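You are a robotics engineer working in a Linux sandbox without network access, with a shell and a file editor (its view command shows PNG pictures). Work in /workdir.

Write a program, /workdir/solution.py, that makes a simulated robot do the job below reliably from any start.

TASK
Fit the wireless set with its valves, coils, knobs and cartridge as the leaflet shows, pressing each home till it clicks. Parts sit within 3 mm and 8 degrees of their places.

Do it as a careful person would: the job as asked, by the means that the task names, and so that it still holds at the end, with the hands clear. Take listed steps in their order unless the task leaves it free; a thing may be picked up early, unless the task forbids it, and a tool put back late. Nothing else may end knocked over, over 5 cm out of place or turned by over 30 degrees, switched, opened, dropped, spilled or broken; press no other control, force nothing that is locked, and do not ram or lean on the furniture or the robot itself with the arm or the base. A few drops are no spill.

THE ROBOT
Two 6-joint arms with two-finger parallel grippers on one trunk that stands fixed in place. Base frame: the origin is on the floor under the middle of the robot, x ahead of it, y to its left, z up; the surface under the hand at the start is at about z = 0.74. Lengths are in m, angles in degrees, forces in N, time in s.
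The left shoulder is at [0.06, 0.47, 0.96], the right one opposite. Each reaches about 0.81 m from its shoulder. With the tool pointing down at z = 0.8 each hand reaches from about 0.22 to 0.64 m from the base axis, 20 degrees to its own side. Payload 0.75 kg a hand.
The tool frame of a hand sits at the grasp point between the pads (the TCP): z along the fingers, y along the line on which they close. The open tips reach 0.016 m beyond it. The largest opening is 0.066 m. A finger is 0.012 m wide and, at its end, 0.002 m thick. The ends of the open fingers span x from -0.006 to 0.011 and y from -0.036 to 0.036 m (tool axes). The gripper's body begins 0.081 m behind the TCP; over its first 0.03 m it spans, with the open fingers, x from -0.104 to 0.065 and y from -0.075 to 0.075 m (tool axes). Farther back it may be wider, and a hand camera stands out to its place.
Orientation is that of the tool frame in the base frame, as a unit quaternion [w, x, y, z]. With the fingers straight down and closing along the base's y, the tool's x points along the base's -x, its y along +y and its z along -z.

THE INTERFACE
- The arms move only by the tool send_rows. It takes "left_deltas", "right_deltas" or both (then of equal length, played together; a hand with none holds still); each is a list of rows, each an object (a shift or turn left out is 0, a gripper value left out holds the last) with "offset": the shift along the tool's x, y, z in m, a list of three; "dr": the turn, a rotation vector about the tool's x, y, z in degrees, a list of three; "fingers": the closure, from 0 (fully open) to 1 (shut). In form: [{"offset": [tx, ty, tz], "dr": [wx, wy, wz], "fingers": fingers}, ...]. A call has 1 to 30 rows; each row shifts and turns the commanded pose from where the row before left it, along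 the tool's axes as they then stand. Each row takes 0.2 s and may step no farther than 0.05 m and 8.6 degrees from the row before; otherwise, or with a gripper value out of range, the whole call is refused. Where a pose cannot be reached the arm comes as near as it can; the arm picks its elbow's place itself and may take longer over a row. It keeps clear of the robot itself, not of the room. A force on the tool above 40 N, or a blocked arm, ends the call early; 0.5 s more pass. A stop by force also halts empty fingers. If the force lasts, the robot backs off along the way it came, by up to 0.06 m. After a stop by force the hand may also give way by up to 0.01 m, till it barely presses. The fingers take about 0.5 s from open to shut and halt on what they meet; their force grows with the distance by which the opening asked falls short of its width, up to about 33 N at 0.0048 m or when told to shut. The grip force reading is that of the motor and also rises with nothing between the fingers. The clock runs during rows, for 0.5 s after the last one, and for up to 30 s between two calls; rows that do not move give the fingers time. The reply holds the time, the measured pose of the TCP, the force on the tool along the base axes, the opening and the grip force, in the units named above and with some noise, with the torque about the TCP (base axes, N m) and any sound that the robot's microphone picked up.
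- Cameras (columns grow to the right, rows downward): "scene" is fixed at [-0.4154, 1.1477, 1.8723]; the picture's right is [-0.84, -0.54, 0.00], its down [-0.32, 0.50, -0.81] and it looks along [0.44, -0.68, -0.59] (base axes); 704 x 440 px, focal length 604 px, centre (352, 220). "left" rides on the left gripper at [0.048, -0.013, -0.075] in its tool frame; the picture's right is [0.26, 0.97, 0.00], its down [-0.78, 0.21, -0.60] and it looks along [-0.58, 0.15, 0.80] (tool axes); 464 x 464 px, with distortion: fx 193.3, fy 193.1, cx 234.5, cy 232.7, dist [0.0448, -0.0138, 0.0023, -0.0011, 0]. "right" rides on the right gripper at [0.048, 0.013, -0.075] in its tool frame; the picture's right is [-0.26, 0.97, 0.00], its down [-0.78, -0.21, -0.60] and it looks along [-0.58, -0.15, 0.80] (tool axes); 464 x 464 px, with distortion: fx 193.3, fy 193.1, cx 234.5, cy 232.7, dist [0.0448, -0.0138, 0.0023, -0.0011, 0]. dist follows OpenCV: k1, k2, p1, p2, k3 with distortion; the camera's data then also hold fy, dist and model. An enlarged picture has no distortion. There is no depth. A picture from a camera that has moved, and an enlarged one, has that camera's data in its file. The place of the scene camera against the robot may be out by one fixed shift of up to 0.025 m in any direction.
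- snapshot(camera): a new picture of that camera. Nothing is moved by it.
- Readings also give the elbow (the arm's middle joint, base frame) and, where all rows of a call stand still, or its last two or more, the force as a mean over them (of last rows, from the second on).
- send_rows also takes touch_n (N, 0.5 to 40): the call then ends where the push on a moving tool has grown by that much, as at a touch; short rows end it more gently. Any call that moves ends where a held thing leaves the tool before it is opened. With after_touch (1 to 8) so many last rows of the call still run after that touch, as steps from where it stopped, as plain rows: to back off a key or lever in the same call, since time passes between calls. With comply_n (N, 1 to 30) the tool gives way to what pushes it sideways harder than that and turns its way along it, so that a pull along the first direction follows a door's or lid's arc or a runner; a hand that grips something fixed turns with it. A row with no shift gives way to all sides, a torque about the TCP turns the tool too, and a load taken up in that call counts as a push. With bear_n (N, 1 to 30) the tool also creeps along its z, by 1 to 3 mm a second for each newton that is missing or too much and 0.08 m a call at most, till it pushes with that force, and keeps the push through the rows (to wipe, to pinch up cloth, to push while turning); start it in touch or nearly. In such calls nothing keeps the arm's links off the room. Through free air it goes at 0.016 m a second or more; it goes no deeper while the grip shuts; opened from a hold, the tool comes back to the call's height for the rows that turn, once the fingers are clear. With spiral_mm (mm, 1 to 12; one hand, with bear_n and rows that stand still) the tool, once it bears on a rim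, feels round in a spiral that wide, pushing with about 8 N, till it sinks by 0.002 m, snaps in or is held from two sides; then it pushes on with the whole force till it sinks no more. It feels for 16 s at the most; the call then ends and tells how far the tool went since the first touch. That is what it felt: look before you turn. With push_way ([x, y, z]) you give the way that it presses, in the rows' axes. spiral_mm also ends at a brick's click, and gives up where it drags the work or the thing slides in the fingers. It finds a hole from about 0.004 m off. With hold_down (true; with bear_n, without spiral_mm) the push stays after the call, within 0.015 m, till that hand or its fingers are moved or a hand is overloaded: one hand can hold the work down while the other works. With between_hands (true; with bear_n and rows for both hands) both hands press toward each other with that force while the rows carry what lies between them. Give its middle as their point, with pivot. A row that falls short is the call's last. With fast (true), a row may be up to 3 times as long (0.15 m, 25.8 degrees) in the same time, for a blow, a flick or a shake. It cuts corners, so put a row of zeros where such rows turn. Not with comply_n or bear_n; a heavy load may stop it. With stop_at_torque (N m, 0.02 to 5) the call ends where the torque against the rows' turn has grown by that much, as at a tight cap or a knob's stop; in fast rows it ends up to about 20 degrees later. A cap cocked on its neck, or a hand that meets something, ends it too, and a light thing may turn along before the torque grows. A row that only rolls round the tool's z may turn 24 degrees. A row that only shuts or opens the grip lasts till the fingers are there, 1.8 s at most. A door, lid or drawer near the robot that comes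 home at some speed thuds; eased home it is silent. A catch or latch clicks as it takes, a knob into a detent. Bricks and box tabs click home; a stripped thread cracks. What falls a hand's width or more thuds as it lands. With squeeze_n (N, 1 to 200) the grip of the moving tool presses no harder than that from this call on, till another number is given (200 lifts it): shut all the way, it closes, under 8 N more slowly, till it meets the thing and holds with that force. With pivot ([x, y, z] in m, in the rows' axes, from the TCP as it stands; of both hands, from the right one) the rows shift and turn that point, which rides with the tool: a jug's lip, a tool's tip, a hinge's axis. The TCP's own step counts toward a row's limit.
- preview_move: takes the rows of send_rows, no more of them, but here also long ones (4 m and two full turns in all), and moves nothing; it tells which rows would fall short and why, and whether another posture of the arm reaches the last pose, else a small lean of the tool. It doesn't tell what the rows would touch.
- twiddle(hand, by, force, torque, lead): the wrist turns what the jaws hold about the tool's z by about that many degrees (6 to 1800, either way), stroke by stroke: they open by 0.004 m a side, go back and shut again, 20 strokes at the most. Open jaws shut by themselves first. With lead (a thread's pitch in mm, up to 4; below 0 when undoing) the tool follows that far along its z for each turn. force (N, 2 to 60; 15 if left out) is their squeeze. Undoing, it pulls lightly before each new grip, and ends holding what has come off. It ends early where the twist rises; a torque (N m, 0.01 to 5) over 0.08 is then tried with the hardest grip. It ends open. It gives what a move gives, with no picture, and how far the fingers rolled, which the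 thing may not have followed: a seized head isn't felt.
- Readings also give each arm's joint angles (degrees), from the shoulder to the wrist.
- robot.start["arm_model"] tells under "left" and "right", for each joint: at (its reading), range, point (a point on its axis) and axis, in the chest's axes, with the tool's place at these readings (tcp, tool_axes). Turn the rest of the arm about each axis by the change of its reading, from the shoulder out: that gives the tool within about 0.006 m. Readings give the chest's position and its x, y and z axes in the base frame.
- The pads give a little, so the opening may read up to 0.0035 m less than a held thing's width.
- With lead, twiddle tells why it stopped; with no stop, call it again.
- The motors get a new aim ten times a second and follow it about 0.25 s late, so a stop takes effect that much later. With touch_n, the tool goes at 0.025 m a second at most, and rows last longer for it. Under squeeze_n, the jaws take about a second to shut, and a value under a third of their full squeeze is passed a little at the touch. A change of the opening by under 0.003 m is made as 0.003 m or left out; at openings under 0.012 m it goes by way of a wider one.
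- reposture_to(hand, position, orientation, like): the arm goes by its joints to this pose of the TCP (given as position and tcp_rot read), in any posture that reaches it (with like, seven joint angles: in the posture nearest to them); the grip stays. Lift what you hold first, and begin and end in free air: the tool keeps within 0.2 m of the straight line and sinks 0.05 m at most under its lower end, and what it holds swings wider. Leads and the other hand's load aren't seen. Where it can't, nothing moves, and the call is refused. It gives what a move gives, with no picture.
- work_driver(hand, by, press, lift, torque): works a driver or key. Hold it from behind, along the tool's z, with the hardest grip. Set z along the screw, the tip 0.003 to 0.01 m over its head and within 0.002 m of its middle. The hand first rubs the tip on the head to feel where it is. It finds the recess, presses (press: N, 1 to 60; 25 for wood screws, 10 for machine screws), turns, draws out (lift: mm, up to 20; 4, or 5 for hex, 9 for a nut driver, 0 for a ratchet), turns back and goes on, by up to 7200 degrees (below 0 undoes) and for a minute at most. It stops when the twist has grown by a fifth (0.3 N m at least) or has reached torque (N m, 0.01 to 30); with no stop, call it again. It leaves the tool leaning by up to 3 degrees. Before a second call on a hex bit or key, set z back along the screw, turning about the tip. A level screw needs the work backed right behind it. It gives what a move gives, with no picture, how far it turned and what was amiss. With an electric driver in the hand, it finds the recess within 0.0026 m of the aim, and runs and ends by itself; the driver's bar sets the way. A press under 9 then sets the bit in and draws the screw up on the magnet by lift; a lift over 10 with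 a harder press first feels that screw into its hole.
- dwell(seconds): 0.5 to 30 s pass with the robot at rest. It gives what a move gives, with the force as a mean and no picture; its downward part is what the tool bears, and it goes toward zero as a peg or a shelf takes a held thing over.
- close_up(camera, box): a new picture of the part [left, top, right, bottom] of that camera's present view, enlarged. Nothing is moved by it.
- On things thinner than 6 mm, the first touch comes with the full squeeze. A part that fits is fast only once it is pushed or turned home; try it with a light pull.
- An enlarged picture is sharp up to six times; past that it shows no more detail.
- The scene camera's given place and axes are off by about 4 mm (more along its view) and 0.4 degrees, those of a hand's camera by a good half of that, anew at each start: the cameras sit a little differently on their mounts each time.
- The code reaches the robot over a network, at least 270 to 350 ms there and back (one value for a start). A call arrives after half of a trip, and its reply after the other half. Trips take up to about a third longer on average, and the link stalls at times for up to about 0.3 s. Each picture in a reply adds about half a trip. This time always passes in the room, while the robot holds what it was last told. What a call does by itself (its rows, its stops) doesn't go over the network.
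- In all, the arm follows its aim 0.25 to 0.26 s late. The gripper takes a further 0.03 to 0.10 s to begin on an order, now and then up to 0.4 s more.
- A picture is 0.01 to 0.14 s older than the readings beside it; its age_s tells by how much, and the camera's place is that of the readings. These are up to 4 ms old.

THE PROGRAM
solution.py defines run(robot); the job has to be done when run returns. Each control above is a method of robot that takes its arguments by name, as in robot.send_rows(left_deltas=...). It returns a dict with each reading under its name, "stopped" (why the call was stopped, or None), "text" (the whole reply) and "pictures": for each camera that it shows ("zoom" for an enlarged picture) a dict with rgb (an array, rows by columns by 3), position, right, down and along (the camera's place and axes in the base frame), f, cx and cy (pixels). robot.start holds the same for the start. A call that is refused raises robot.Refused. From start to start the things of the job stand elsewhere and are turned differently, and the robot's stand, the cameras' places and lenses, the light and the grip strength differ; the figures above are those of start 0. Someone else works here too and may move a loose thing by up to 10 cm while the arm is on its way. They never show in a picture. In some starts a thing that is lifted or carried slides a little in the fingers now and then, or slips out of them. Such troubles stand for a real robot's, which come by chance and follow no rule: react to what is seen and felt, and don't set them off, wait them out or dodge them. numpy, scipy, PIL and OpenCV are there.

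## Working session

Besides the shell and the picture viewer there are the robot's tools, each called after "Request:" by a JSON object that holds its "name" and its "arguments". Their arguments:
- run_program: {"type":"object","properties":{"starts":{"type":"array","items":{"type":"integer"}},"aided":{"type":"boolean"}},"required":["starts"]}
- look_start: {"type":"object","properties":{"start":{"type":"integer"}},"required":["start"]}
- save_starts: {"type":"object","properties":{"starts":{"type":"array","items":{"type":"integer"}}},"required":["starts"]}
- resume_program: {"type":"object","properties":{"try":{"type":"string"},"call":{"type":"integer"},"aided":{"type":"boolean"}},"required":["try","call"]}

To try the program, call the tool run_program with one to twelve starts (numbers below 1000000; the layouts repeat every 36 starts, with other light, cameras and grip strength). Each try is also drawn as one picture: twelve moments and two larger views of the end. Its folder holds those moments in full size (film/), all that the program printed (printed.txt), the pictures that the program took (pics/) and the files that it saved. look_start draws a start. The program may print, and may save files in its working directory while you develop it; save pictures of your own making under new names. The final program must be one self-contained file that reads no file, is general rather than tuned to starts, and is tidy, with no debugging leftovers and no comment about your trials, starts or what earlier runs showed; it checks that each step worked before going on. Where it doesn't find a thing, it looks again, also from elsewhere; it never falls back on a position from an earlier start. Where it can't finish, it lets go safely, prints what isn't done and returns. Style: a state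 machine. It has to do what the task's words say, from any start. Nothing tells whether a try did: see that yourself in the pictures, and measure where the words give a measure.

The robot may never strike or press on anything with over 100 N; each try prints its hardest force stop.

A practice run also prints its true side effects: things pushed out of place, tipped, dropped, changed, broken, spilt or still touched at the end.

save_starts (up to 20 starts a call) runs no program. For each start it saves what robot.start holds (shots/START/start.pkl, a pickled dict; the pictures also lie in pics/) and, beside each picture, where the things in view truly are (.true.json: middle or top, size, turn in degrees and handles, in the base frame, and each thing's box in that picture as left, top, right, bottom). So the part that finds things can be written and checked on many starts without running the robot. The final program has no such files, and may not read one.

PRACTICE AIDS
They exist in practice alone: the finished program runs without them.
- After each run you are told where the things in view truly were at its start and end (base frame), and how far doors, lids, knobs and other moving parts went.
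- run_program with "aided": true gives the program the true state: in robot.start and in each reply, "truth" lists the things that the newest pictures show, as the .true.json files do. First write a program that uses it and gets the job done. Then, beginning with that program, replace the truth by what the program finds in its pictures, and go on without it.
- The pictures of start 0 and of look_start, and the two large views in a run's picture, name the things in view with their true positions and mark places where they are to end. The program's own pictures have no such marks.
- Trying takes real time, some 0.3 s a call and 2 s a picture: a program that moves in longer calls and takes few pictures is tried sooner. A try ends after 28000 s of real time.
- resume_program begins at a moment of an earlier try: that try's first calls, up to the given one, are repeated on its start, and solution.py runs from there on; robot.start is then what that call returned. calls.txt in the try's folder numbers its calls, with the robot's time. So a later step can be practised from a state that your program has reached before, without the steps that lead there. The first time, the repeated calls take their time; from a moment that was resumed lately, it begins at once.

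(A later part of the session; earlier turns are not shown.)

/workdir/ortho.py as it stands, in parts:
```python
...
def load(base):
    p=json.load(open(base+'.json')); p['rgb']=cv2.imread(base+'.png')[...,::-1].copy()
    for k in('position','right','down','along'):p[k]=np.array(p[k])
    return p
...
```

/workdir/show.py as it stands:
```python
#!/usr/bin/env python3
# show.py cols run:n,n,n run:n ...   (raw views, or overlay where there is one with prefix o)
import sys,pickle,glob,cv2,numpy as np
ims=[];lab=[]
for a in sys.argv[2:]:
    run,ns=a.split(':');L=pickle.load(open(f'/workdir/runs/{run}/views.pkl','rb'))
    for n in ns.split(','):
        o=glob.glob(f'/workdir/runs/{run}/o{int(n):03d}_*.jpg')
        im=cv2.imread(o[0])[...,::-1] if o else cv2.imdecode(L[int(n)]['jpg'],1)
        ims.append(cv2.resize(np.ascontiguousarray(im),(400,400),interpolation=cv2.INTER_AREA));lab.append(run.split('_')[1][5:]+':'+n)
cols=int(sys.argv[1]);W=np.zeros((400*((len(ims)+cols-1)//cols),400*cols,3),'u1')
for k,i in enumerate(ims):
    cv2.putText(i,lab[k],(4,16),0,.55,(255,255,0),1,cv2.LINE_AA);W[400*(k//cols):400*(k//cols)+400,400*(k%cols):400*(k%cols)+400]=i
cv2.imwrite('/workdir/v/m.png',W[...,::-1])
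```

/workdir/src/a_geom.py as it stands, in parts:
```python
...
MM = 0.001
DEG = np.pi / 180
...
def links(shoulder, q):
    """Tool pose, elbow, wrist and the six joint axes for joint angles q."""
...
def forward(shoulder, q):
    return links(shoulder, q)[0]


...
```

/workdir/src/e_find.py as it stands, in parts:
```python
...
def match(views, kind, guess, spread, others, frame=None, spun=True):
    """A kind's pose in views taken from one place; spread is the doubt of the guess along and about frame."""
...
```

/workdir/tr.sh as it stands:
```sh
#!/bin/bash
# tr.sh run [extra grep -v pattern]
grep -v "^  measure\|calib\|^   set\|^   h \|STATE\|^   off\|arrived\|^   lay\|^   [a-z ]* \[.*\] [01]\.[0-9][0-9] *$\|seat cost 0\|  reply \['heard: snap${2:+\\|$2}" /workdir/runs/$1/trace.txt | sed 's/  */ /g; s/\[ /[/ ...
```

View /workdir/v/m.png

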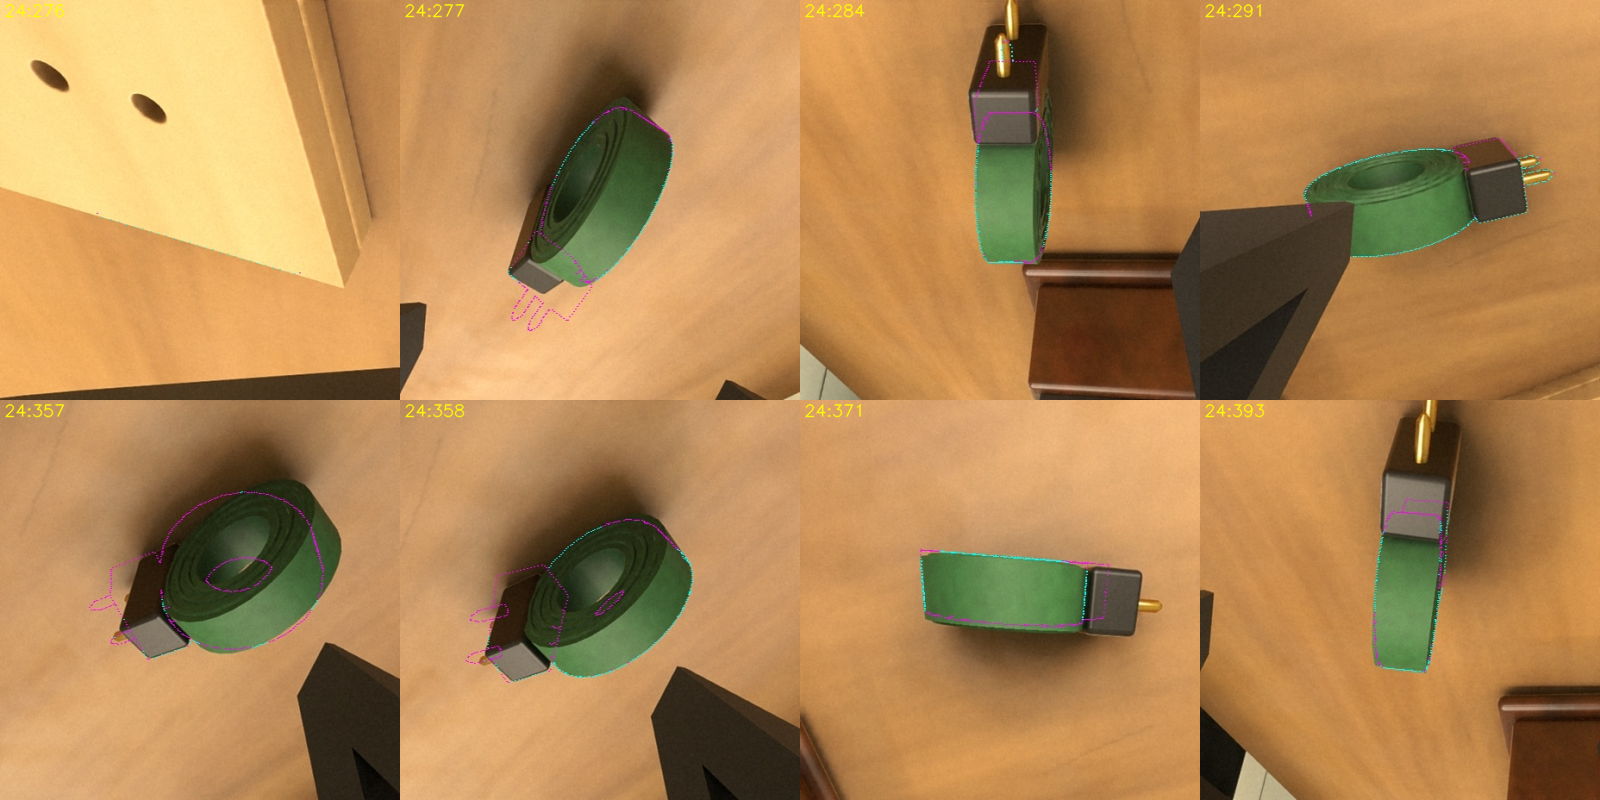

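```bash
cd /workdir
./tr.sh 035_start15 "press [0-9]" | sed -n '/MOVE red/,$p' | head -24; python3 - <<'E'
import pickle,numpy as np
np.set_printoptions(precision=1,suppress=True,linewidth=170)
exec(open('/workdir/src/a_geom.py').read())
M=pickle.load(open('/workdir/runs/035_start15/moves.pkl','rb'))
for m in M:
    if 715<m['t']<745 or 1885<m['t']<1910:
        sh=np.array([.06,-.47,.96]) if m['side']=='right' else np.array([.06,.47,.96])
        T,e,w,_=links(sh,m['read'])
        print(m['side'],'%.0f'%m['t'],m['read']/DEG,T[:3,3]/MM,'z',T[:3,2]*100,'x',T[:3,0]*100,'e',e/MM,'w',w/MM,m['names'][1:])
E
```

```text
MOVE red coil left 11.0 [439.7 186.7 748.5] transfer
 grip left 11.0 opening 34 tilt 14 False
 grip left 11.0 opening 34 tilt 13 True
at grip [-1.1 0.8 0.6 -0.1 -0.3 0. ] [-7.3 3.8 1.9]
width 15.5 16.0
held 141 [3.5 1.1 0.7 1. 1.3 -4.5] merit 0.80
held 142 [-0. 0. 0.1 0. 0.2 -0. ] merit 0.78
MOVE red coil right 7.0 [284.6 194.7 748.6] 
 grip left 12.0 opening 34 tilt 14 False
 grip right 8.2 opening 66 tilt 31 False
 grip left 12.0 opening 34 tilt 1 False
 grip right 7.5 opening 66 tilt 31 False
 grip left 12.0 opening 34 tilt 1 False
 grip right 7.7 opening 66 tilt 31 False
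 grip left 12.0 opening 34 tilt 14 False
 grip right 7.8 opening 66 tilt 31 False
 grip left 12.0 opening 34 tilt 14 False
 grip right 8.5 opening 66 tilt 31 False
 grip left 12.0 opening 66 tilt 1 False
 grip right 8.1 opening 66 tilt 31 False
 grip left 12.0 opening 34 tilt 14 False
 grip right 8.4 opening 66 tilt 31 False
 grip left 12.0 opening 34 tilt 1 False
 grip right 7.0 opening 66 tilt 31 False
left 721 [  0.8 -20.6  95.5  -2.1  99.6   0.3] [ 319.   466.5 1141. ] z [  9.5  -3.5 -99.5] x [-99.5  -0.3  -9.5] e [  10.3  469.3 1261.8] w [ 300.   473.4 1339.7] ['glide', 'park', 'travel']
right 728 [  58.    36.6   58.4  -10.4   59.4 -125.5] [410.3  33.  962.3] z [ 36.1  28.6 -88.7] x [91.8  5.9 39.3] e [ 179.9 -277.7 1165.4] w [ 338.1  -24.2 1139.5] ['glide', 'travel', 'approach']
right 732 [  73.9   60.7   43.3  -12.6   47.8 -160.6] [279.2 171.6 810.4] z [ 28.8  41.4 -86.4] x [41.3 76.  50.2] e [ 140.8 -190.8 1055.1] w [221.7  88.9 982.8] ['glide', 'travel', 'approach']
right 733 [  73.9   60.7   43.3  -12.6   47.7 -160.6] [279.3 171.7 810.4] z [ 28.8  41.5 -86.3] x [41.3 75.9 50.3] e [ 140.8 -190.8 1055.1] w [221.7  88.9 982.7] ['approach', 'run', 'run']
right 739 [  73.9   60.7   43.2  -12.6   47.7 -160.6] [279.4 171.9 810.1] z [ 28.8  41.5 -86.3] x [41.3 75.9 50.3] e [ 140.9 -190.6 1054.7] w [221.8  89.  982.4] ['grasp', 'run', 'run']
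right 741 [  74.2   64.    42.5  -12.1   44.6 -160.3] [274.3 177.1 781.5] z [ 27.5  43.  -86. ] x [41.1 75.6 50.9] e [ 140.8 -185.6 1038.2] w [219.3  91.2 953.3] ['glide', 'straight', 'grasp']
right 744 [  74.2   64.    42.4  -12.1   44.6 -160.3] [274.1 177.5 781.7] z [ 27.5  43.1 -85.9] x [41.1 75.6 51. ] e [ 140.7 -185.5 1038. ] w [219.1  91.4 953.3] ['steer', 'grasp', 'run']
right 745 [  74.2   64.    42.4  -12.1   44.5 -160.3] [274.  177.6 781.8] z [ 27.5  43.2 -85.9] x [41.  75.5 51.1] e [ 140.6 -185.5 1038.1] w [219.1  91.4 953.3] ['recover', 'run', 'run']
right 1889 [  59.2   36.6   58.   -11.3   59.7 -124.9] [402.2  39.1 964.4] z [ 36.7  28.7 -88.5] x [91.3  7.2 40.2] e [ 175.9 -275.2 1165.3] w [ 328.8  -18.2 1141.1] ['glide', 'travel', 'approach']
right 1892 [  75.6   61.7   39.8  -13.9   49.9 -160. ] [264.9 182.2 819. ] z [ 29.8  42.2 -85.6] x [38.9 76.6 51.2] e [ 132.5 -186.8 1049.9] w [205.4  98.  990. ] ['glide', 'travel', 'approach']
right 1893 [  75.6   61.7   39.8  -13.9   50.  -160. ] [265.  182.4 819.1] z [ 29.8  42.2 -85.6] x [38.9 76.5 51.3] e [ 132.6 -186.8 1049.7] w [205.5  98.1 990.1] ['approach', 'run', 'run']
right 1897 [  75.6   61.7   39.7  -14.1   49.7 -160. ] [265.5 183.4 819.8] z [ 30.1  42.7 -85.3] x [38.5 76.4 51.8] e [ 132.5 -186.7 1049.6] w [205.4  98.2 990.2] ['grasp', 'run', 'run']
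right 1899 [  74.7   64.2   42.   -13.6   45.1 -159.4] [272.2 177.8 781.3] z [ 28.9  42.3 -85.9] x [40.2 76.  51. ] e [ 138.3 -184.5 1036.8] w [214.5  93.3 952.8] ['glide', 'straight', 'grasp']
right 1902 [  74.3   65.5   40.9  -13.3   45.3 -160. ] [276.2 176.8 773.2] z [ 28.7  41.7 -86.2] x [40.3 76.4 50.4] e [ 140.7 -183.5 1030.2] w [218.8  93.5 945.4] ['steer', 'grasp', 'run']
right 1903 [  74.3   66.5   39.9  -13.5   45.5 -159.9] [277.1 177.5 768.5] z [ 29.   41.5 -86.3] x [40.3 76.5 50.3] e [ 141.1 -182.4 1025.2] w [219.2  94.7 940.8] ['steer', 'grasp', 'run']
right 1904 [  74.3   66.5   39.8  -13.5   45.5 -159.8] [277.1 177.6 768.4] z [ 29.   41.5 -86.3] x [40.4 76.4 50.3] e [ 141.1 -182.3 1024.9] w [219.2  94.8 940.7] ['steer', 'grasp', 'run']
right 1905 [  74.3   66.5   39.8  -13.5   45.5 -159.8] [277.1 177.7 768.5] z [ 29.   41.5 -86.2] x [40.4 76.4 50.3] e [ 141.1 -182.3 1025. ] w [219.2  94.8 940.7] ['recover', 'run', 'run']
right 1906 [  74.3   66.5   39.8  -13.5   45.5 -159.8] [277.  177.8 768.5] z [ 29.   41.5 -86.2] x [40.4 76.4 50.4] e [ 141.  -182.3 1024.9] w [219.1  94.8 940.7] ['glide', 'rise', 'recover']
right 1907 [  74.3   66.5   39.7  -13.5   45.5 -159.8] [276.9 177.9 768.5] z [ 29.   41.5 -86.2] x [40.4 76.4 50.4] e [ 141.  -182.3 1024.8] w [219.   94.9 940.7] ['recover', 'run', 'run']
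right 1908 [  74.3   66.6   39.7  -13.5   45.5 -159.8] [276.9 178.  768.5] z [ 29.   41.6 -86.2] x [40.4 76.3 50.4] e [ 141.  -182.2 1024.6] w [219.   95.  940.6] ['glide', 'rise', 'recover']
right 1909 [  74.3   66.6   39.7  -13.5   45.5 -159.8] [276.5 178.1 768.6] z [ 29.   41.6 -86.2] x [40.4 76.4 50.4] e [ 140.8 -182.2 1024.7] w [218.7  95.1 940.7] ['recover', 'run', 'run']
```

```bash
cd /workdir && ./tr.sh 035_start8 "press [0-9]" | sed -n '/MOVE green/,/MOVE valve/p' | head -70
```

```text
MOVE green coil left 9.8 [592. 8.1 748.6] drag [29.5 167.4 0. ]
 on handle [1.5 0.5 2. ] [12.6 -6.1 -0.4]
 drawn [9.9 -3.6 -5.6]
MOVE green coil left 6.9 [590.4 12.3 749.1] drag [29.5 167.4 0. ]
 on handle [0.3 -1.7 1.8] [6.4 -4.4 6.6]
 drawn [9.2 -5.9 -2.2]
MOVE green coil left 9.1 [585.3 7.7 750. ] drag [19.1 108.3 0. ]
 on handle [0.4 -1.7 1.9] [-11.1 6.1 5.7]
 drawn [11.4 -5.2 -5.8]
MOVE green coil right 11.7 [584.9 1.3 749.2] drag [19.1 -108.3 0. ]
 on handle [1.5 3. 7.9] [-14.7 -10. 8. ]
 drawn [0.3 10.7 3.1]
MOVE green coil right 10.1 [586.2 0.8 750.5] drag [19.1 -108.3 0. ]
 on handle [4.1 0.8 12.2] [3.7 -1.5 16.7]
 drawn [-4.3 7.7 4.4]
MOVE green coil right 10.0 [585.8 -0.3 750. ] drag [19.1 -108.3 0. ]
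 on handle [1.2 3.6 7.5] [1.2 1.5 4.8]
 drawn [6.1 6.9 0.8]
MOVE green coil right 9.8 [586.3 -0.3 750.4] drag [19.1 -108.3 0. ]
 on handle [-2.4 2.7 7.3] [-25.6 -23.1 19. ]
 drawn [1.9 11.5 3.2]
MOVE green coil left 10.3 [580.4 -4.7 749.1] drag [29.5 167.4 0. ]
 on handle [1.4 0.5 4. ] [5.6 -1.4 6.8]
 reply ['stopped in row 24 (left hand): the arm was blocked (hand on something outside); the commanded pose is now the measured one']
TROUBLE the left arm was stopped: stopped in row 24 (left hand): the arm was blocked (hand on something outside); the commanded pose is now the measured one
MOVE green coil left 9.9 [581.8 -2.4 750.9] drag [29.5 167.4 0. ]
 on handle [0.7 -1.7 2. ] [-13. 5.7 3.9]
 drawn [11.1 -4.4 -5.2]
MOVE green coil left 7.4 [580.3 4. 749.9] drag [19.1 108.3 0. ]
 on handle [19.8 6.3 33.8] [14.1 1.7 30.8]
 drawn [10.6 -5. -6.1]
MOVE green coil left 6.4 [579.3 -0.1 749.8] drag [19.1 108.3 0. ]
 on handle [2.2 -1.7 6.3] [-11.8 7.4 8.4]
 drawn [10.4 -6.1 -4.6]
MOVE green coil left 6.3 [579.5 1.3 749.9] drag [19.1 108.3 0. ]
 on handle [4.2 -0.5 6.1] [10.3 -4.5 4.3]
 drawn [11.9 -5.3 -5.3]
MOVE green coil left 6.4 [575.5 0.7 750. ] drag [19.1 108.3 0. ]
 on handle [1.9 -1.5 6.3] [-3.5 3.2 6.6]
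 drawn [11.8 -5.8 -4.8]
MOVE green coil left 6.4 [570.5 -0.4 750.2] drag [19.1 108.3 0. ]
 on handle [3.1 -0.3 6.9] [2.5 -0.9 4.6]
 drawn [11.1 -5.8 -6.1]
MOVE green coil left 6.1 [571.6 9.6 751.1] drag [19.1 108.3 0. ]
 on handle [1.8 -1.8 6.4] [-10.7 6.9 7.9]
 drawn [6.8 -4. -4.8]
MOVE green coil left 5.9 [571.6 18.8 750.7] drag [12.2 68.9 0. ]
 on handle [4.8 -0.7 5.2] [3. -1.6 5.4]
 drawn [9.8 -7.5 -2.9]
MOVE green coil left 5.8 [575.1 11.9 750.3] transfer
 grip left 5.5 opening 34 tilt 44 True
at grip [-6.7 2.3 -2.1 0.3 -0.9 -1.1] [6.6 -2.2 6.9]
width 16.0 16.0
held 286 [0.1 2.6 -0.8 3. -1.9 0.2] merit 0.82
held 287 [-0. -0.2 0.4 -0.5 -0.4 -0.3] merit 0.81
MOVE green coil left 0.2 [335.8 267. 748.8] 
 grip left 0.2 opening 66 tilt 41 True
at grip [-0.1 -0.1 0.3 0. 0.2 -0.5] [-3.8 0.6 3.6]
width 50.6 52.0
held 295 [0.4 -0.9 0.2 -0.1 0.2 0.2] merit 0.84
held 296 [-0. 0. 0. -0.2 0.1 -0. ] merit 0.76
 ENTRY green coil 1 [-0.2 0.6 -3.2] aside [-1.3 4.8] [-1.3 4.8] bias [0. 0. 0.]
 PRESSED height 2.8 tilt 0.3 slid 0.1 False
 PRESSED height 1.1 tilt 0.5 slid 0.3 True
 CHECK green coil 310 [-0.2 0.1 1. 0. -0.2 0. ] merit 0.89 clicked True
MOVE valve right 0.0 [274.1 -210.1 756.3] 
```

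```bash
cd /workdir && grep -n "measure.*green" runs/035_start8/trace.txt | head -12 | cut -c1-120; grep -n "^bounds" -A14 runs/035_start15/trace.txt | cut -c1-100;  grep -n "^bounds" -A14 runs/035_start8/trace.txt | cut -c1-100; python3 t2.py 8 2 15; ls -la v/m.png
```

```text
11:  measure 9 green coil [579.3 -22.9 748.7] merit 0.83 
359:  measure 192 green coil [594.7   8.7 750.1] merit 0.76 known
369:  measure 198 green coil [590.4  12.3 749.1] merit 0.84 
370:  measure 199 green coil [592.5  23.3 748.6] merit 0.49 
375:  measure 200 green coil [591.4   9.6 751.2] merit 0.88 known
383:  measure 204 green coil [585.3   7.7 750. ] merit 0.84 
388:  measure 205 green coil [586.5   6.5 750.4] merit 0.77 known
399:  measure 212 green coil [584.9   1.3 749.2] merit 0.70 
404:  measure 213 green coil [587.1   3.2 750.3] merit 0.77 known
411:  measure 216 green coil [586.2   0.8 750.5] merit 0.78 
416:  measure 217 green coil [588.7   0.7 750.1] merit 0.77 known
423:  measure 220 green coil [585.8  -0.3 750. ] merit 0.76 
59:bounds [ 232.5  937.5 -642.5  557.5] 
60-   knob [315.4 180.5 749.3] 0.77 
61-   knob [641.2 190.2 747.4] 0.97 
62-   red coil [441.4 187.8 748.8] 0.84 
63-   green coil [619.9 299.1 746.8] 0.78 
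64-   coil block [552.5 272.1 738.8] 0.95 
65-   valve [ 564.4 -227.1  757.2] 0.72 
66-   cartridge [ 359.5 -274.6  742.1] 0.83 
67-   valve block [ 603.8 -417.1  749. ] 0.92 
68-   valve [ 547.2 -339.7  757.7] 0.70 
69-   cartridge rest [ 435.4 -344.1  741.4] 0.91 
70-   valve [ 705.  -454.2  754.3] 0.79
71-STATE plan t=78
72-MOVE cartridge right 1.9 [ 359.5 -274.6  742.1] 
73-STATE approach t=78
67:bounds [ 182.5  877.5 -647.5  547.5] 
68-   knob [383.8 212.7 750.6] 0.87 
69-   knob [389.8 304.8 750.8] 0.77 
70-   red coil [362.2 393.7 750.3] 0.80 
71-   green coil [592.    8.1 748.6] 0.83 
72-   valve [ 277.  -208.1  756.4] 0.81 
73-   leaflet [750.6 -83.9 875.6] 0.70 
74-   coil block [491.7 264.  752.5] 0.95 
75-   cartridge [ 582.5 -299.2  743.5] 0.76 
76-   valve [ 379.7 -437.1  757.3] 0.73 
77-   valve block [ 480.7 -373.6  752.8] 0.88 
78-   valve [ 407.3 -514.4  759.3] 0.69 
79-   cartridge rest [ 377.6 -346.5  740.2] 0.70
80-STATE plan t=80
81-MOVE cartridge right 0.9 [ 582.5 -299.2  743.5] 
-rw-r--r-- 1 agent agent 30655 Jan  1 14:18 v/m.png
```

View /workdir/v/m.png

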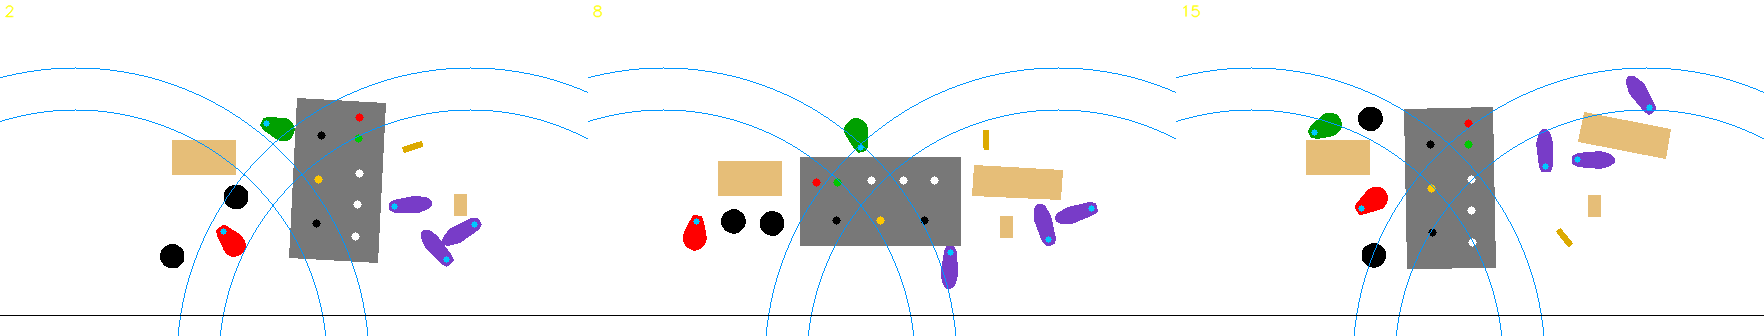

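```bash
cd /workdir
cat plantest.py; ./tr.sh 035_start4 | sed -n '/MOVE valve/,$p' | tail -n +42 | head -120
```

```text
from devlib import *
import time
NM={'radio valve':VALVE,'tuning knob':KNOB,'yellow cartridge':CARTRIDGE,**{k.name:k for k in PARTS+BLOCKS}}
def world(n,rng):
    class Rb: start=pickle.load(open(f'shots/{n%36}/start.pkl','rb'))
    arms=[Arm(Rb,s) for s in('left','right')];sc=Scene(arms);sc.bounds=np.array([.2,.85,-.7,.48]);TR=truth(n)
    def add(kind,T): t=Thing(kind);t.fix(lambda:np.eye(4),T);sc.things.append(t)
    for t in TR:
        c=np.array(t['centre'])
        if t['name']=='wireless set': sc.calibration.places=[np.r_[c[:2],t['yaw']*DEG]]
        elif 'leaflet' in t['name']: add(LEAFLET,pose(rot(2,(t['yaw']+90)*DEG),[c[0],c[1],.74])@shift(-.096))
        elif t['name'] in NM and NM[t['name']] in BLOCKS: add(NM[t['name']],pose(rot(2,(t['yaw']+(90 if 'rest' in t['name'] else 0))*DEG),[c[0],c[1],.74]))
    for t in TR:
        k=NM.get(t['name']);c=np.array(t['centre'])
        if k in PARTS:
            room=sc.room();best=None
            for _ in range(20):
                h=(t['yaw']*DEG if k is not VALVE else rng.uniform(0,7));T=moved(k.resting(rot(2,h)@k.lying[0]@(rot(2,rng.uniform(0,7)) if k is VALVE else np.eye(3))),c*(1,1,0))
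                g=room.gaps(apply(T,k.shape.corners)).min()
                if best is None or g>best[0]: best=(g,T)
                if g>0: break
            add(k,best[1]);sc.bounds[2]=min(sc.bounds[2],apply(best[1],k.shape.corners)[:,1].min()-.01)
    return arms,sc
if __name__=='__main__':
  rng=np.random.default_rng(0)
  for n in map(int,sys.argv[1:]) if len(sys.argv)>1 else range(36):
    arms,sc=world(n,rng);o=[];t0=time.time()
    for step in STEPS:
        for _ in range(10):
            things=[t for k in step for t in sc.loose(k)];seats=[s for s in sc.seats if s.kind in step and not s.thing]
            if not things or not seats: break
            try: m=Planner(sc,arms,things,seats).next_move()
            except Trouble as e: o.append('FAIL '+str(e));break
            if isinstance(m,Drag): o.append('~%s%s%.0f:%.1f'%(m.thing.kind.name[0].upper(),m.arm.side[0],norm(m.way)*1e3,m.cost));m.thing.fix(lambda:np.eye(4),moved(m.thing.T,m.way));continue
            lean=np.arccos(-m.grip[2,2])/DEG
            (m.cost>3) and o.append('%s%s%s%d:%.1f'%('>' if m.spot is not None else '',m.thing.kind.name[0].upper(),m.arm.side[0],round(lean),m.cost))
            if m.spot is not None: m.thing.fix(lambda:np.eye(4),m.spot)
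            else: m.thing.fix(lambda:np.eye(4),sc.place_of(m.seat));m.thing.seat=m.seat;m.seat.thing=m.thing
    print(n,*o,'%.0fs'%(time.time()-t0))
 press 16 [-0.7 1.7 0.4] [1.4 1.3 16.9]
 press 19 [-0.3 1.8 -3.3] [3.7 2.8 17.3]
 PRESSED height 1.4 tilt 2.1 slid 1.3 True
 CHECK valve 318 [-2.7 0.1 2.8 -1.8 1.7 -3. ] merit 0.46 clicked True
MOVE valve right 2.4 [576.6 -232.4 757.3] transfer
 grip right 2.4 opening 49 tilt 6 True
at grip [-1.9 0.6 -1.4 0.5 -1.1 -0. ] [3.7 1.7 1.9]
width 30.8 31.0
held 327 [0.4 -0.2 -0. 0. -0.1 -0.1] merit 0.88
held 328 [-0.2 0.1 0.8 -0.6 0.7 -0.1] merit 0.83
MOVE valve right 0.4 [585.2 -295.5 756. ] 
 grip right 0.4 opening 56 tilt 38 True
at grip [0.6 0.5 -0. 0.3 1.2 0.4] [-8.1 -5.4 3.5]
width 36.3 38.0
held 339 [-0. -0.8 -0.5 0.1 1.1 -0. ] merit 0.74
held 340 [0.1 -0.2 1. 0.4 -0.2 0. ] merit 0.42
 respun 0.25 72 [0.6 0.6 -0.5 0.5 -1.6 -4.7] (0.3684210526315789, 76)
 ENTRY valve 1 [-1. 1.2 -1. ] aside [0. 0.7] [-2.1 1.6] bias [0. 0. 0.]
 press 7 [-0.7 0.3 -0.2] [-2. -3.2 10.8]
 press 10 [-1.9 0.7 -0.9] [-2.4 -2.5 12.6]
 press 13 [-2.3 0.9 -1.4] [3.2 2.3 15.8]
 press 16 [-3.9 1.4 -1.9] [-1.6 -3. 19.6]
 press 19 [-4.2 1.6 -2. ] [1.4 0.5 22.3]
 PRESSED height 9.2 tilt 8.5 slid 1.1 False
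 press 7 [-0.1 0.1 0.2] [3.8 2.2 11.3]
 press 10 [-1.2 0.8 -0.3] [-2.3 -2.9 13.6]
 press 13 [-1.6 0.9 -0.2] [1.4 -0.5 16.4]
 press 16 [-2.7 0.9 -0.3] [-3.2 -4.3 19.5]
 press 19 [-3.5 1.1 -0.5] [1.4 0.1 22.3]
 press 22 [-5.1 1.9 -1. ] [-2.4 -3.3 24.6]
 press 25 [-6.6 2.5 -1.3] [-3.9 -4.5 28.4]
 PRESSED height 10.4 tilt 15.4 slid 3.9 False
 ENTRY valve 2 [0.7 -0.2 -1.4] aside [3.8 -1.5] [-0.8 0.5] bias [-0.6 0.3 -0.6]
 press 7 [-0.1 0.1 -1. ] [2.9 1.6 10.3]
 press 10 [-0.8 0.1 -2.6] [3.6 2.1 12.3]
 PRESSED height 7.8 tilt 1.2 slid 0.1 False
 press 7 [-0.9 0.4 -0.1] [3.3 1.6 11.4]
 press 10 [-1.1 0.8 -0.3] [0.9 -1.2 14.8]
 press 13 [-2.1 1.2 -0.2] [-1.8 -3.7 18.6]
 press 16 [-3.5 1.5 -0.4] [-2.1 -3.1 21.4]
 press 19 [-4.3 1.8 -0.5] [1.1 -0.2 23.1]
 press 22 [-5.3 2.2 -1. ] [0.2 -0.9 25.4]
 press 25 [-6.3 2.8 -1.8] [5.4 3.5 26.8]
 PRESSED height 6.6 tilt 3.0 slid 2.6 False
 press 7 [-0.7 0.1 -0. ] [7.4 5.2 10.6]
 press 10 [-1. 0.3 -0.1] [1.9 -0. 13.4]
 press 13 [-1.2 0.3 -0.1] [5.5 3. 15.7]
 press 16 [-1.6 0.5 -0.1] [4.7 2.3 19.3]
 press 19 [-2.3 0.8 -0.1] [9.1 6. 21. ]
 press 22 [-2.7 0.9 -0.1] [8.4 5.6 23.2]
 press 25 [-2.8 1. -0.2] [5.5 3.4 25.6]
 PRESSED height 6.6 tilt 3.4 slid 3.2 False
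 press 7 [-0.5 0.1 0.1] [9.1 6.2 10.6]
 press 10 [-1. 0.3 0. ] [6.8 3.9 12.9]
 press 13 [-1.1 0.3 -0.1] [1.4 -1.3 16.7]
 press 16 [-1.3 0.4 -0.1] [4.3 1.7 19.3]
 press 19 [-1.6 0.4 -0.2] [8.3 5.5 20.4]
 press 22 [-1.7 0.5 -0.1] [8.5 5.5 21. ]
 press 25 [-1.8 0.5 -0.1] [9.3 7. 21.5]
 PRESSED height 6.7 tilt 4.2 slid 3.6 False
 press 7 [-0.7 0. 0.1] [6.7 4.4 11. ]
 press 10 [-0.7 0.1 0.1] [1.6 0.1 13.3]
 press 13 [-1.1 0.3 0.2] [7.5 4.8 13.8]
 press 16 [-1.3 0.3 0.2] [8.6 6.1 15.3]
 press 19 [-1.5 0.3 0.2] [8.2 6. 16. ]
 press 22 [-1.5 0.4 0.1] [6.5 4.4 17.1]
 press 25 [-1.5 0.3 0.2] [8.8 6.9 17.7]
 PRESSED height 7.1 tilt 3.9 slid 3.9 False
 CHECK valve 372 [-2.5 1.4 7.9 -3.2 -9.8 -9.5] merit 0.05 clicked False
 CHECK valve 374 [0.3 1.4 5.6 -4.3 0.7 38.5] merit 0.48 clicked False
 press 7 [-0.5 -2.1 -2.7] [-1.8 -3.4 5.1]
 press 10 [-1.3 -2.8 -3.4] [-1.9 -3.3 10. ]
 press 13 [-0.9 -2.1 -3.7] [1.8 3.5 15.2]
 press 16 [-1. -2.1 -4. ] [0.6 0.8 16.8]
 press 19 [-1.3 -2.3 -4.2] [0.2 1.1 20.4]
 press 22 [-1.7 -2.9 -4.6] [0.4 0.1 23.2]
 press 25 [-1.9 -3. -4.5] [-0.5 -1.1 25. ]
 press 28 [-2.2 -3.4 -4.6] [-0.3 -1.2 28.2]
 press 31 [-2.4 -3.4 -4.6] [1.4 2. 33.1]
 PUSHED height 3.0 False
 CHECK valve 376 [1.2 1.6 7.7 -5.2 -4.9 -39.4] merit 0.48 clicked False
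 CHECK valve 378 [0.4 1.1 3.8 -5.4 -1.9 26.6] merit 0.52 clicked False
 press 7 [0.1 -0.3 -0.3] [-1.8 -4.8 5.8]
 press 10 [-0.1 -0.3 -1.3] [-0.4 -0.9 9.9]
 press 13 [-0.2 -0.5 -1.3] [-0.6 -2.4 13. ]
 press 16 [-0.7 -1. -1.2] [-0.1 -0.9 16.8]
 press 19 [-0.9 -1.1 -1.2] [-0.6 -2.2 18.6]
 press 22 [-1.4 -2. -1.4] [-2.1 -4.2 20.2]
 press 25 [-1.7 -2.3 -1.4] [0.3 0.2 26.1]
 press 28 [-1.9 -3. -1.5] [0.6 0.8 29.7]
 press 31 [-2. -3.1 -1.6] [-0.4 -1.3 30.6]
 PUSHED height 2.6 False
 CHECK valve 380 [1.3 0.2 5.6 -4.5 -3.7 41.4] merit 0.62 clicked False
 CHECK valve 382 [1.2 0.3 4.6 -2.7 -4.3 8.5] merit 0.54 clicked False
 press 7 [0.1 -0.1 -0.2] [0.4 -0.1 7. ]
 press 10 [-0.1 -0.3 -0.4] [0.7 0.8 10.2]
 press 13 [0.2 -1.1 -0.5] [-0.8 -2.3 12.5]
 press 16 [-0. -2.2 -1.4] [0.3 -0.7 16.1]
 press 19 [0.5 -2.1 -1.5] [1.6 2. 19.1]
 press 22 [0.6 -2.5 -2.4] [-1.7 -4.4 19.9]
 press 25 [0.6 -2.5 -4.1] [2.4 4.5 24. ]
 press 28 [0.6 -2.7 -4.5] [1.1 1.6 26.3]
 press 31 [0.9 -1.1 -4.4] [0.9 1.3 29. ]
 PUSHED height 0.4 False
 CHECK valve 384 [0.8 0.2 3.8 -2.3 -5.7 -6.5] merit 0.62 clicked False
MOVE valve right 2.9 [310.5 -37.5 859.3] 
 grip right 4.0 opening 56 tilt 52 True
at grip [1. -0.1 -0.2 -26.7 3.1 -26.3] [-0.4 -7. 3.2]
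width 35.9 38.0
 reply ['stopped in row 7 (right hand): the force on the tool passed its limit at 40 N (the readings are from after the stop); the commanded pose is now the measured one'
TROUBLE the right arm was stopped: stopped in row 7 (right hand): the force on the tool passed its limit at 40 N (the readings are from after the stop); the commanded pos
 reply ['stopped in row 7 (right hand): the force on the tool passed its limit at 40 N (the readings are from after the stop); the commanded pose is now the measured one'
TROUBLE the right arm was stopped: stopped in row 7 (right hand): the force on the tool passed its limit at 40 N (the readings are from after the stop); the commanded pos
 reply ['stopped in row 7 (right hand): the force on the tool passed its limit at 40 N (the readings are from after the stop); the commanded pose is now the measured one'
TROUBLE the right arm was stopped: stopped in row 7 (right hand): the force on the tool passed its limit at 40 N (the readings are from after the stop); the commanded pos
 seat cost 5.8
held 391 [-3.2 3.4 5.4 -2. -8.6 1.7] merit 0.55
 respun 0.02 43 [0.3 -0.4 -0.3 -1.3 -0.6 20.4] (0.26, 50)
 ENTRY valve 1 [0.3 1.3 2.5] aside [2.5 1.8] [4.4 2.2] bias [0. 0. 0.]
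 ENTRY valve 2 [-2.6 -0.5 1.6] aside [-1.2 -0.3] [0.7 0. ] bias [-1.3 -0.3 1.5]
```

```bash
cd /workdir && grep -n "off 3[4-7]" runs/035_start4/trace.txt | cut -c1-120; ./show.py 4 035_start4:350,356,362,370,372,374,380,384
```

```text
726:   off 342 [-1.5 -3.5 59.4 -0.8 -1.8 -4.7] sup 0.52 force [-9.  -8.9 -1.3]
728:   off 344 [-1.4 -2.1 28.  -0.2  0.4  1.3] sup 0.65 force [ -9.6 -10.5   0. ]
732:   off 346 [-1.7 -2.6 21.3 -0.3  0.5  2.7] sup 0.69 force [1.  1.5 2.1]
738:   off 348 [ 1.8  2.  10.3 -5.   2.9  0.9] sup 0.56 force [-3.8 -2.6  6.3]
748:   off 350 [ 1.8  2.1  9.2 -7.7  3.8 -1.5] sup 0.50 force [4.2 3.4 5.3]
759:   off 352 [  1.9   2.3  10.4 -13.2   8.1  -0.6] sup 0.62 force [-2.9 -1.9  2.6]
764:   off 354 [ -0.6   3.9  19.9 -15.   10.6   0. ] sup 0.72 force [-1.8 -2.8 -2.3]
766:   off 356 [-0.2  1.8 29.3  1.5 -1.2  0.1] sup 0.66 force [-11.8  -9.4   1.9]
770:   off 358 [-1.6 -4.6 19.8  0.9 -1.3 -0.2] sup 0.71 force [ 5.1  4.9 -0.8]
776:   off 360 [-0.3 -0.5  9.9 -0.6 -0.7 -0.7] sup 0.75 force [ 0.9 -0.6  6.8]
783:   off 362 [-0.5 -0.4  7.2 -1.1 -0.4 -0.9] sup 0.71 force [-0.7 -1.4  3.4]
794:   off 364 [-0.1  0.1  6.  -2.9 -0.7 -0.9] sup 0.72 force [8.1 6.1 3.5]
805:   off 366 [-0.1  0.7  6.  -2.8 -1.9 -1. ] sup 0.75 force [10.   7.4  3. ]
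816:   off 368 [-0.3  0.6  6.1 -3.2 -2.7 -1.1] sup 0.78 force [9.8 7.2 1.8]
827:   off 370 [-0.2  0.8  6.5 -3.2 -2.3 -1. ] sup 0.78 force [4.3 2.4 2.3]
```

View /workdir/v/m.png

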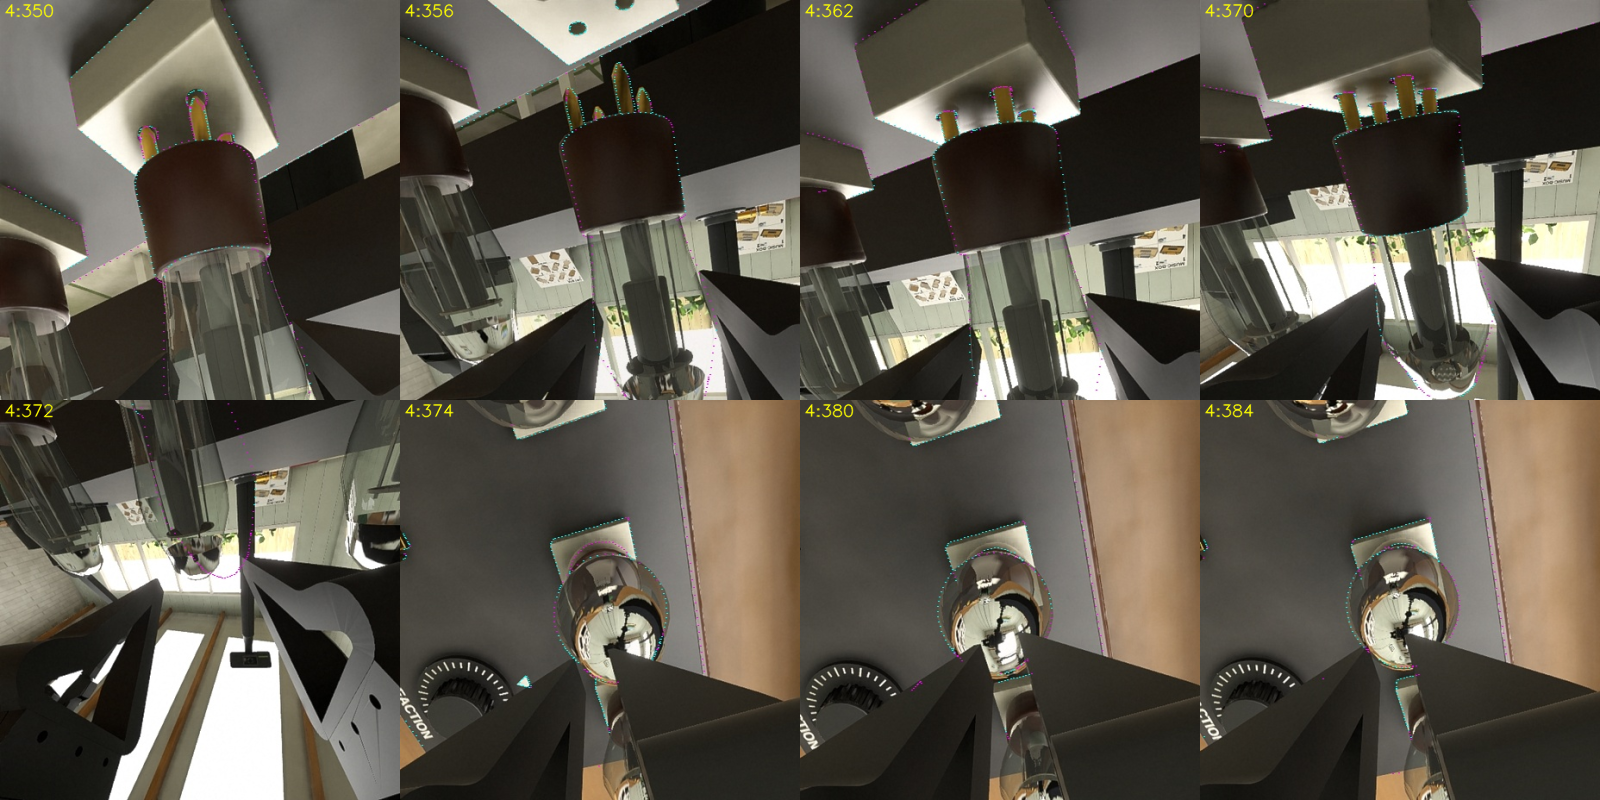

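```bash
cd /workdir && python3 - <<'E'
import pickle,numpy as np,glob,re
np.set_printoptions(precision=1,suppress=True,linewidth=190)
exec(open('/workdir/src/a_geom.py').read())
tr=open('runs/035_start4/trace.txt').read().splitlines()
print([l for l in tr[770:850] if 'STATE' in l])
M=pickle.load(open('/workdir/runs/035_start4/moves.pkl','rb'))
t0=int([l for l in tr[770:850] if 'STATE press' in l][0].split('=')[1])
k=0
for m in M:
    if t0<m['t']<t0+95 and m['side']=='right':
        k+=1
        if m['names'][2]=='bear_down' and k%3: continue
        T=forward(np.array([.06,-.47,.96]),m['read'])
        print('%.0f'%m['t'],m['read']/DEG,'aim-read',np.round((m['aim']-m['read']-m['lead'])/DEG,2).tolist(),T[:3,3]/MM,m['force'],m['names'][1:3])
# click stats
for kind in ['valve','coil','knob','cartridge']:
  o=[]
  for f in sorted(glob.glob('runs/03[135]_*/trace.txt')):
    cur=None;last=None;r=[]
    for l in open(f):
        if l.startswith('MOVE'): cur=l
        m=re.match(r'\s+press (\d+) \[(.*?)\] \[(.*?)\]',l)
        if m: last=int(m.group(1))
        if 'PRESSED' in l and 'True' in l and kind in cur: r.append(last)
    o.append(f.split('/')[1].split('start')[1]+':'+','.join(map(str,r)))
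  print(kind,*o)
E
```

```text
['STATE press t=1154', 'STATE let_go t=1235', 'STATE plan t=1238', 'STATE push_home t=1238', 'STATE plan t=1277']
1161 [  42.5   64.7   45.1   57.2  112.1 -127.4] aim-read [-0.01, 0.15, 0.1, -0.2, -0.09, 0.01] [304.8 -35.3 863.8] [-0.7 -1.4  3.4] ['press', 'press']
1164 [  42.5   65.1   44.5   57.4  112.5 -127.2] aim-read [-0.23, 0.68, -0.84, -0.3, 0.02, 0.27] [305.  -35.2 863.8] [-8.1 -8.4  5.4] ['steer', 'press']
1167 [  42.3   65.3   44.9   58.3  112.6 -127.7] aim-read [0.08, 1.47, 0.38, -1.72, -0.65, 0.19] [304.6 -35.2 863.3] [ 0.9 -1.2 14.8] ['press', 'bear_down']
1173 [  42.3   65.8   45.1   59.6  113.  -127.9] aim-read [-0.0, 2.39, 0.82, -2.82, -1.31, 0.2] [302.7 -34.9 862.8] [ 1.1 -0.2 23.1] ['press', 'bear_down']
1178 [  42.4   66.    45.5   60.2  112.9 -128.6] aim-read [0.03, 0.21, -0.18, -0.32, -0.01, 0.41] [300.9 -34.4 861.2] [8.1 6.1 3.5] ['press', 'press']
1181 [  42.4   66.6   44.4   60.3  113.6 -128.2] aim-read [-0.34, 1.07, -1.72, -0.14, 0.16, 1.01] [301.2 -34.3 861.3] [-10.7 -10.    7.5] ['steer', 'press']
1184 [  42.3   66.7   44.9   61.   113.7 -128.8] aim-read [0.0, 1.6, 0.35, -1.4, -0.63, 0.31] [300.8 -34.7 861.1] [ 1.9 -0.  13.4] ['press', 'bear_down']
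1190 [  42.2   66.8   45.3   61.8  113.7 -129.1] aim-read [0.02, 2.56, 0.53, -2.77, -1.16, 0.44] [300.1 -34.8 861. ] [ 9.1  6.  21. ] ['press', 'bear_down']
1195 [  42.    66.8   46.1   62.7  113.7 -130. ] aim-read [0.13, 0.25, -0.54, -0.62, -0.01, 0.81] [299.7 -35.3 860.6] [10.   7.4  3. ] ['press', 'press']
1198 [  42.1   67.2   45.    62.6  114.1 -129. ] aim-read [0.09, 0.96, -1.47, -0.13, -0.14, 0.73] [299.9 -34.6 860.9] [-10.2 -10.5   5.2] ['steer', 'press']
1202 [  42.    67.3   45.6   63.5  114.2 -129.8] aim-read [0.07, 1.56, 0.15, -1.72, -0.66, 0.45] [299.6 -35.3 860.8] [ 6.8  3.9 12.9] ['press', 'bear_down']
1208 [  41.8   67.5   46.    64.1  114.3 -130.3] aim-read [0.03, 2.26, 0.57, -2.62, -1.21, 0.73] [299.5 -35.8 860.5] [ 8.3  5.5 20.4] ['press', 'bear_down']
1213 [  41.7   67.3   46.8   64.5  114.1 -131.2] aim-read [0.08, 0.25, -0.42, -0.46, 0.05, 0.62] [299.1 -36.2 860.2] [9.8 7.2 1.8] ['press', 'press']
1216 [  41.9   68.1   45.    64.7  114.9 -129.6] aim-read [0.14, 0.89, -1.49, 0.04, -0.34, 0.47] [299.8 -35.2 860.4] [-10.3 -11.6   6.3] ['steer', 'press']
1219 [  41.8   68.1   45.5   65.2  114.9 -130.2] aim-read [0.02, 1.58, 0.34, -1.41, -0.64, 0.39] [299.5 -35.7 860.4] [ 1.6  0.1 13.3] ['press', 'bear_down']
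1225 [  41.7   68.1   45.9   65.6  114.9 -130.5] aim-read [0.01, 1.62, 0.73, -2.6, -1.22, 0.39] [299.  -35.9 860.5] [ 8.2  6.  16. ] ['press', 'bear_down']
1230 [  41.7   67.8   46.5   65.4  114.5 -130.6] aim-read [-0.0, 0.24, -0.05, -0.14, 0.01, 0.12] [298.7 -35.6 860.4] [4.3 2.4 2.3] ['press', 'press']
1233 [  41.8   68.8   44.6   65.9  115.5 -129.2] aim-read [-0.1, 0.89, -1.46, 0.06, -0.33, 0.35] [299.5 -35.  860.6] [-10.6  -9.8   7.2] ['steer', 'press']
1235 [  41.8   68.8   44.7   66.   115.5 -129.3] aim-read [0.01, 0.0, -0.1, -0.1, -0.01, 0.1] [299.4 -35.1 860.6] [7.8 5.6 1.4] ['press', 'press']
1236 [  41.8   68.8   45.    66.   115.3 -129.3] aim-read [0.03, 0.01, -0.41, -0.09, 0.18, 0.1] [299.1 -35.2 859.4] [ 6.   4.6 -0.4] ['let_go', 'run']
1238 [  41.8   63.1   47.5   68.1  116.9 -125.1] aim-read [-0.04, -1.5, 0.17, 0.02, -0.09, 0.5] [298.1 -35.2 906.5] [ 9.3  6.7 -4.9] ['glide', 'straight']
1246 [ 61.9  30.6  64.8  -3.8  84.1 -32.5] aim-read [-0.02, 1.02, -0.25, -0.51, -0.24, -0.71] [309.2 -31.5 960.4] [-4.4 -9.5 -3. ] ['glide', 'travel']
1247 [ 61.9  30.6  64.7  -3.8  84.2 -32.5] aim-read [-0.03, 0.95, -0.12, -0.51, -0.28, -0.71] [309.3 -31.1 960.5] [-4.6 -9.6 -2.3] ['glide', 'travel']
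1249 [ 61.9  30.7  64.7  -3.8  83.6 -32.4] aim-read [-0.04, 0.57, -0.38, -0.12, 0.52, -0.3] [310.1 -29.2 960.4] [-0.2 -1.7  0.2] ['push_home', 'run']
valve 0:19,19,19 1:19,19,22 13:19,22,10 3:22,13 11:19,19,22 17:19,22,19 7:19,22,19 9:19,19,22 12:19,19,16 15: 2:22,22,22 24: 4:19,19,19 5:22,25,22 6:19,19,19 8:19,22,19
coil 0:16,22 1:16,19 13:19,16 3:10,16 11:22,13 17:10,19 7:19,13 9:19,19 12:22,16 15: 2:16,13 24:19 4:16,19 5:13,22 6:22,22 8:13,19
knob 0:13,19 1:19,16 13:19,22 3:19,19 11:16,16 17:19,16 7:13,16 9:13,16 12:13,19 15:16,16 2:22,19 24:19,19 4:22,19 5:16,16 6:16,16 8:13,16
cartridge 0:19 1: 13:16 3: 11:19 17:22 7:19 9:16 12:22 15:19 2: 24: 4:25 5:22 6:16 8:16
```

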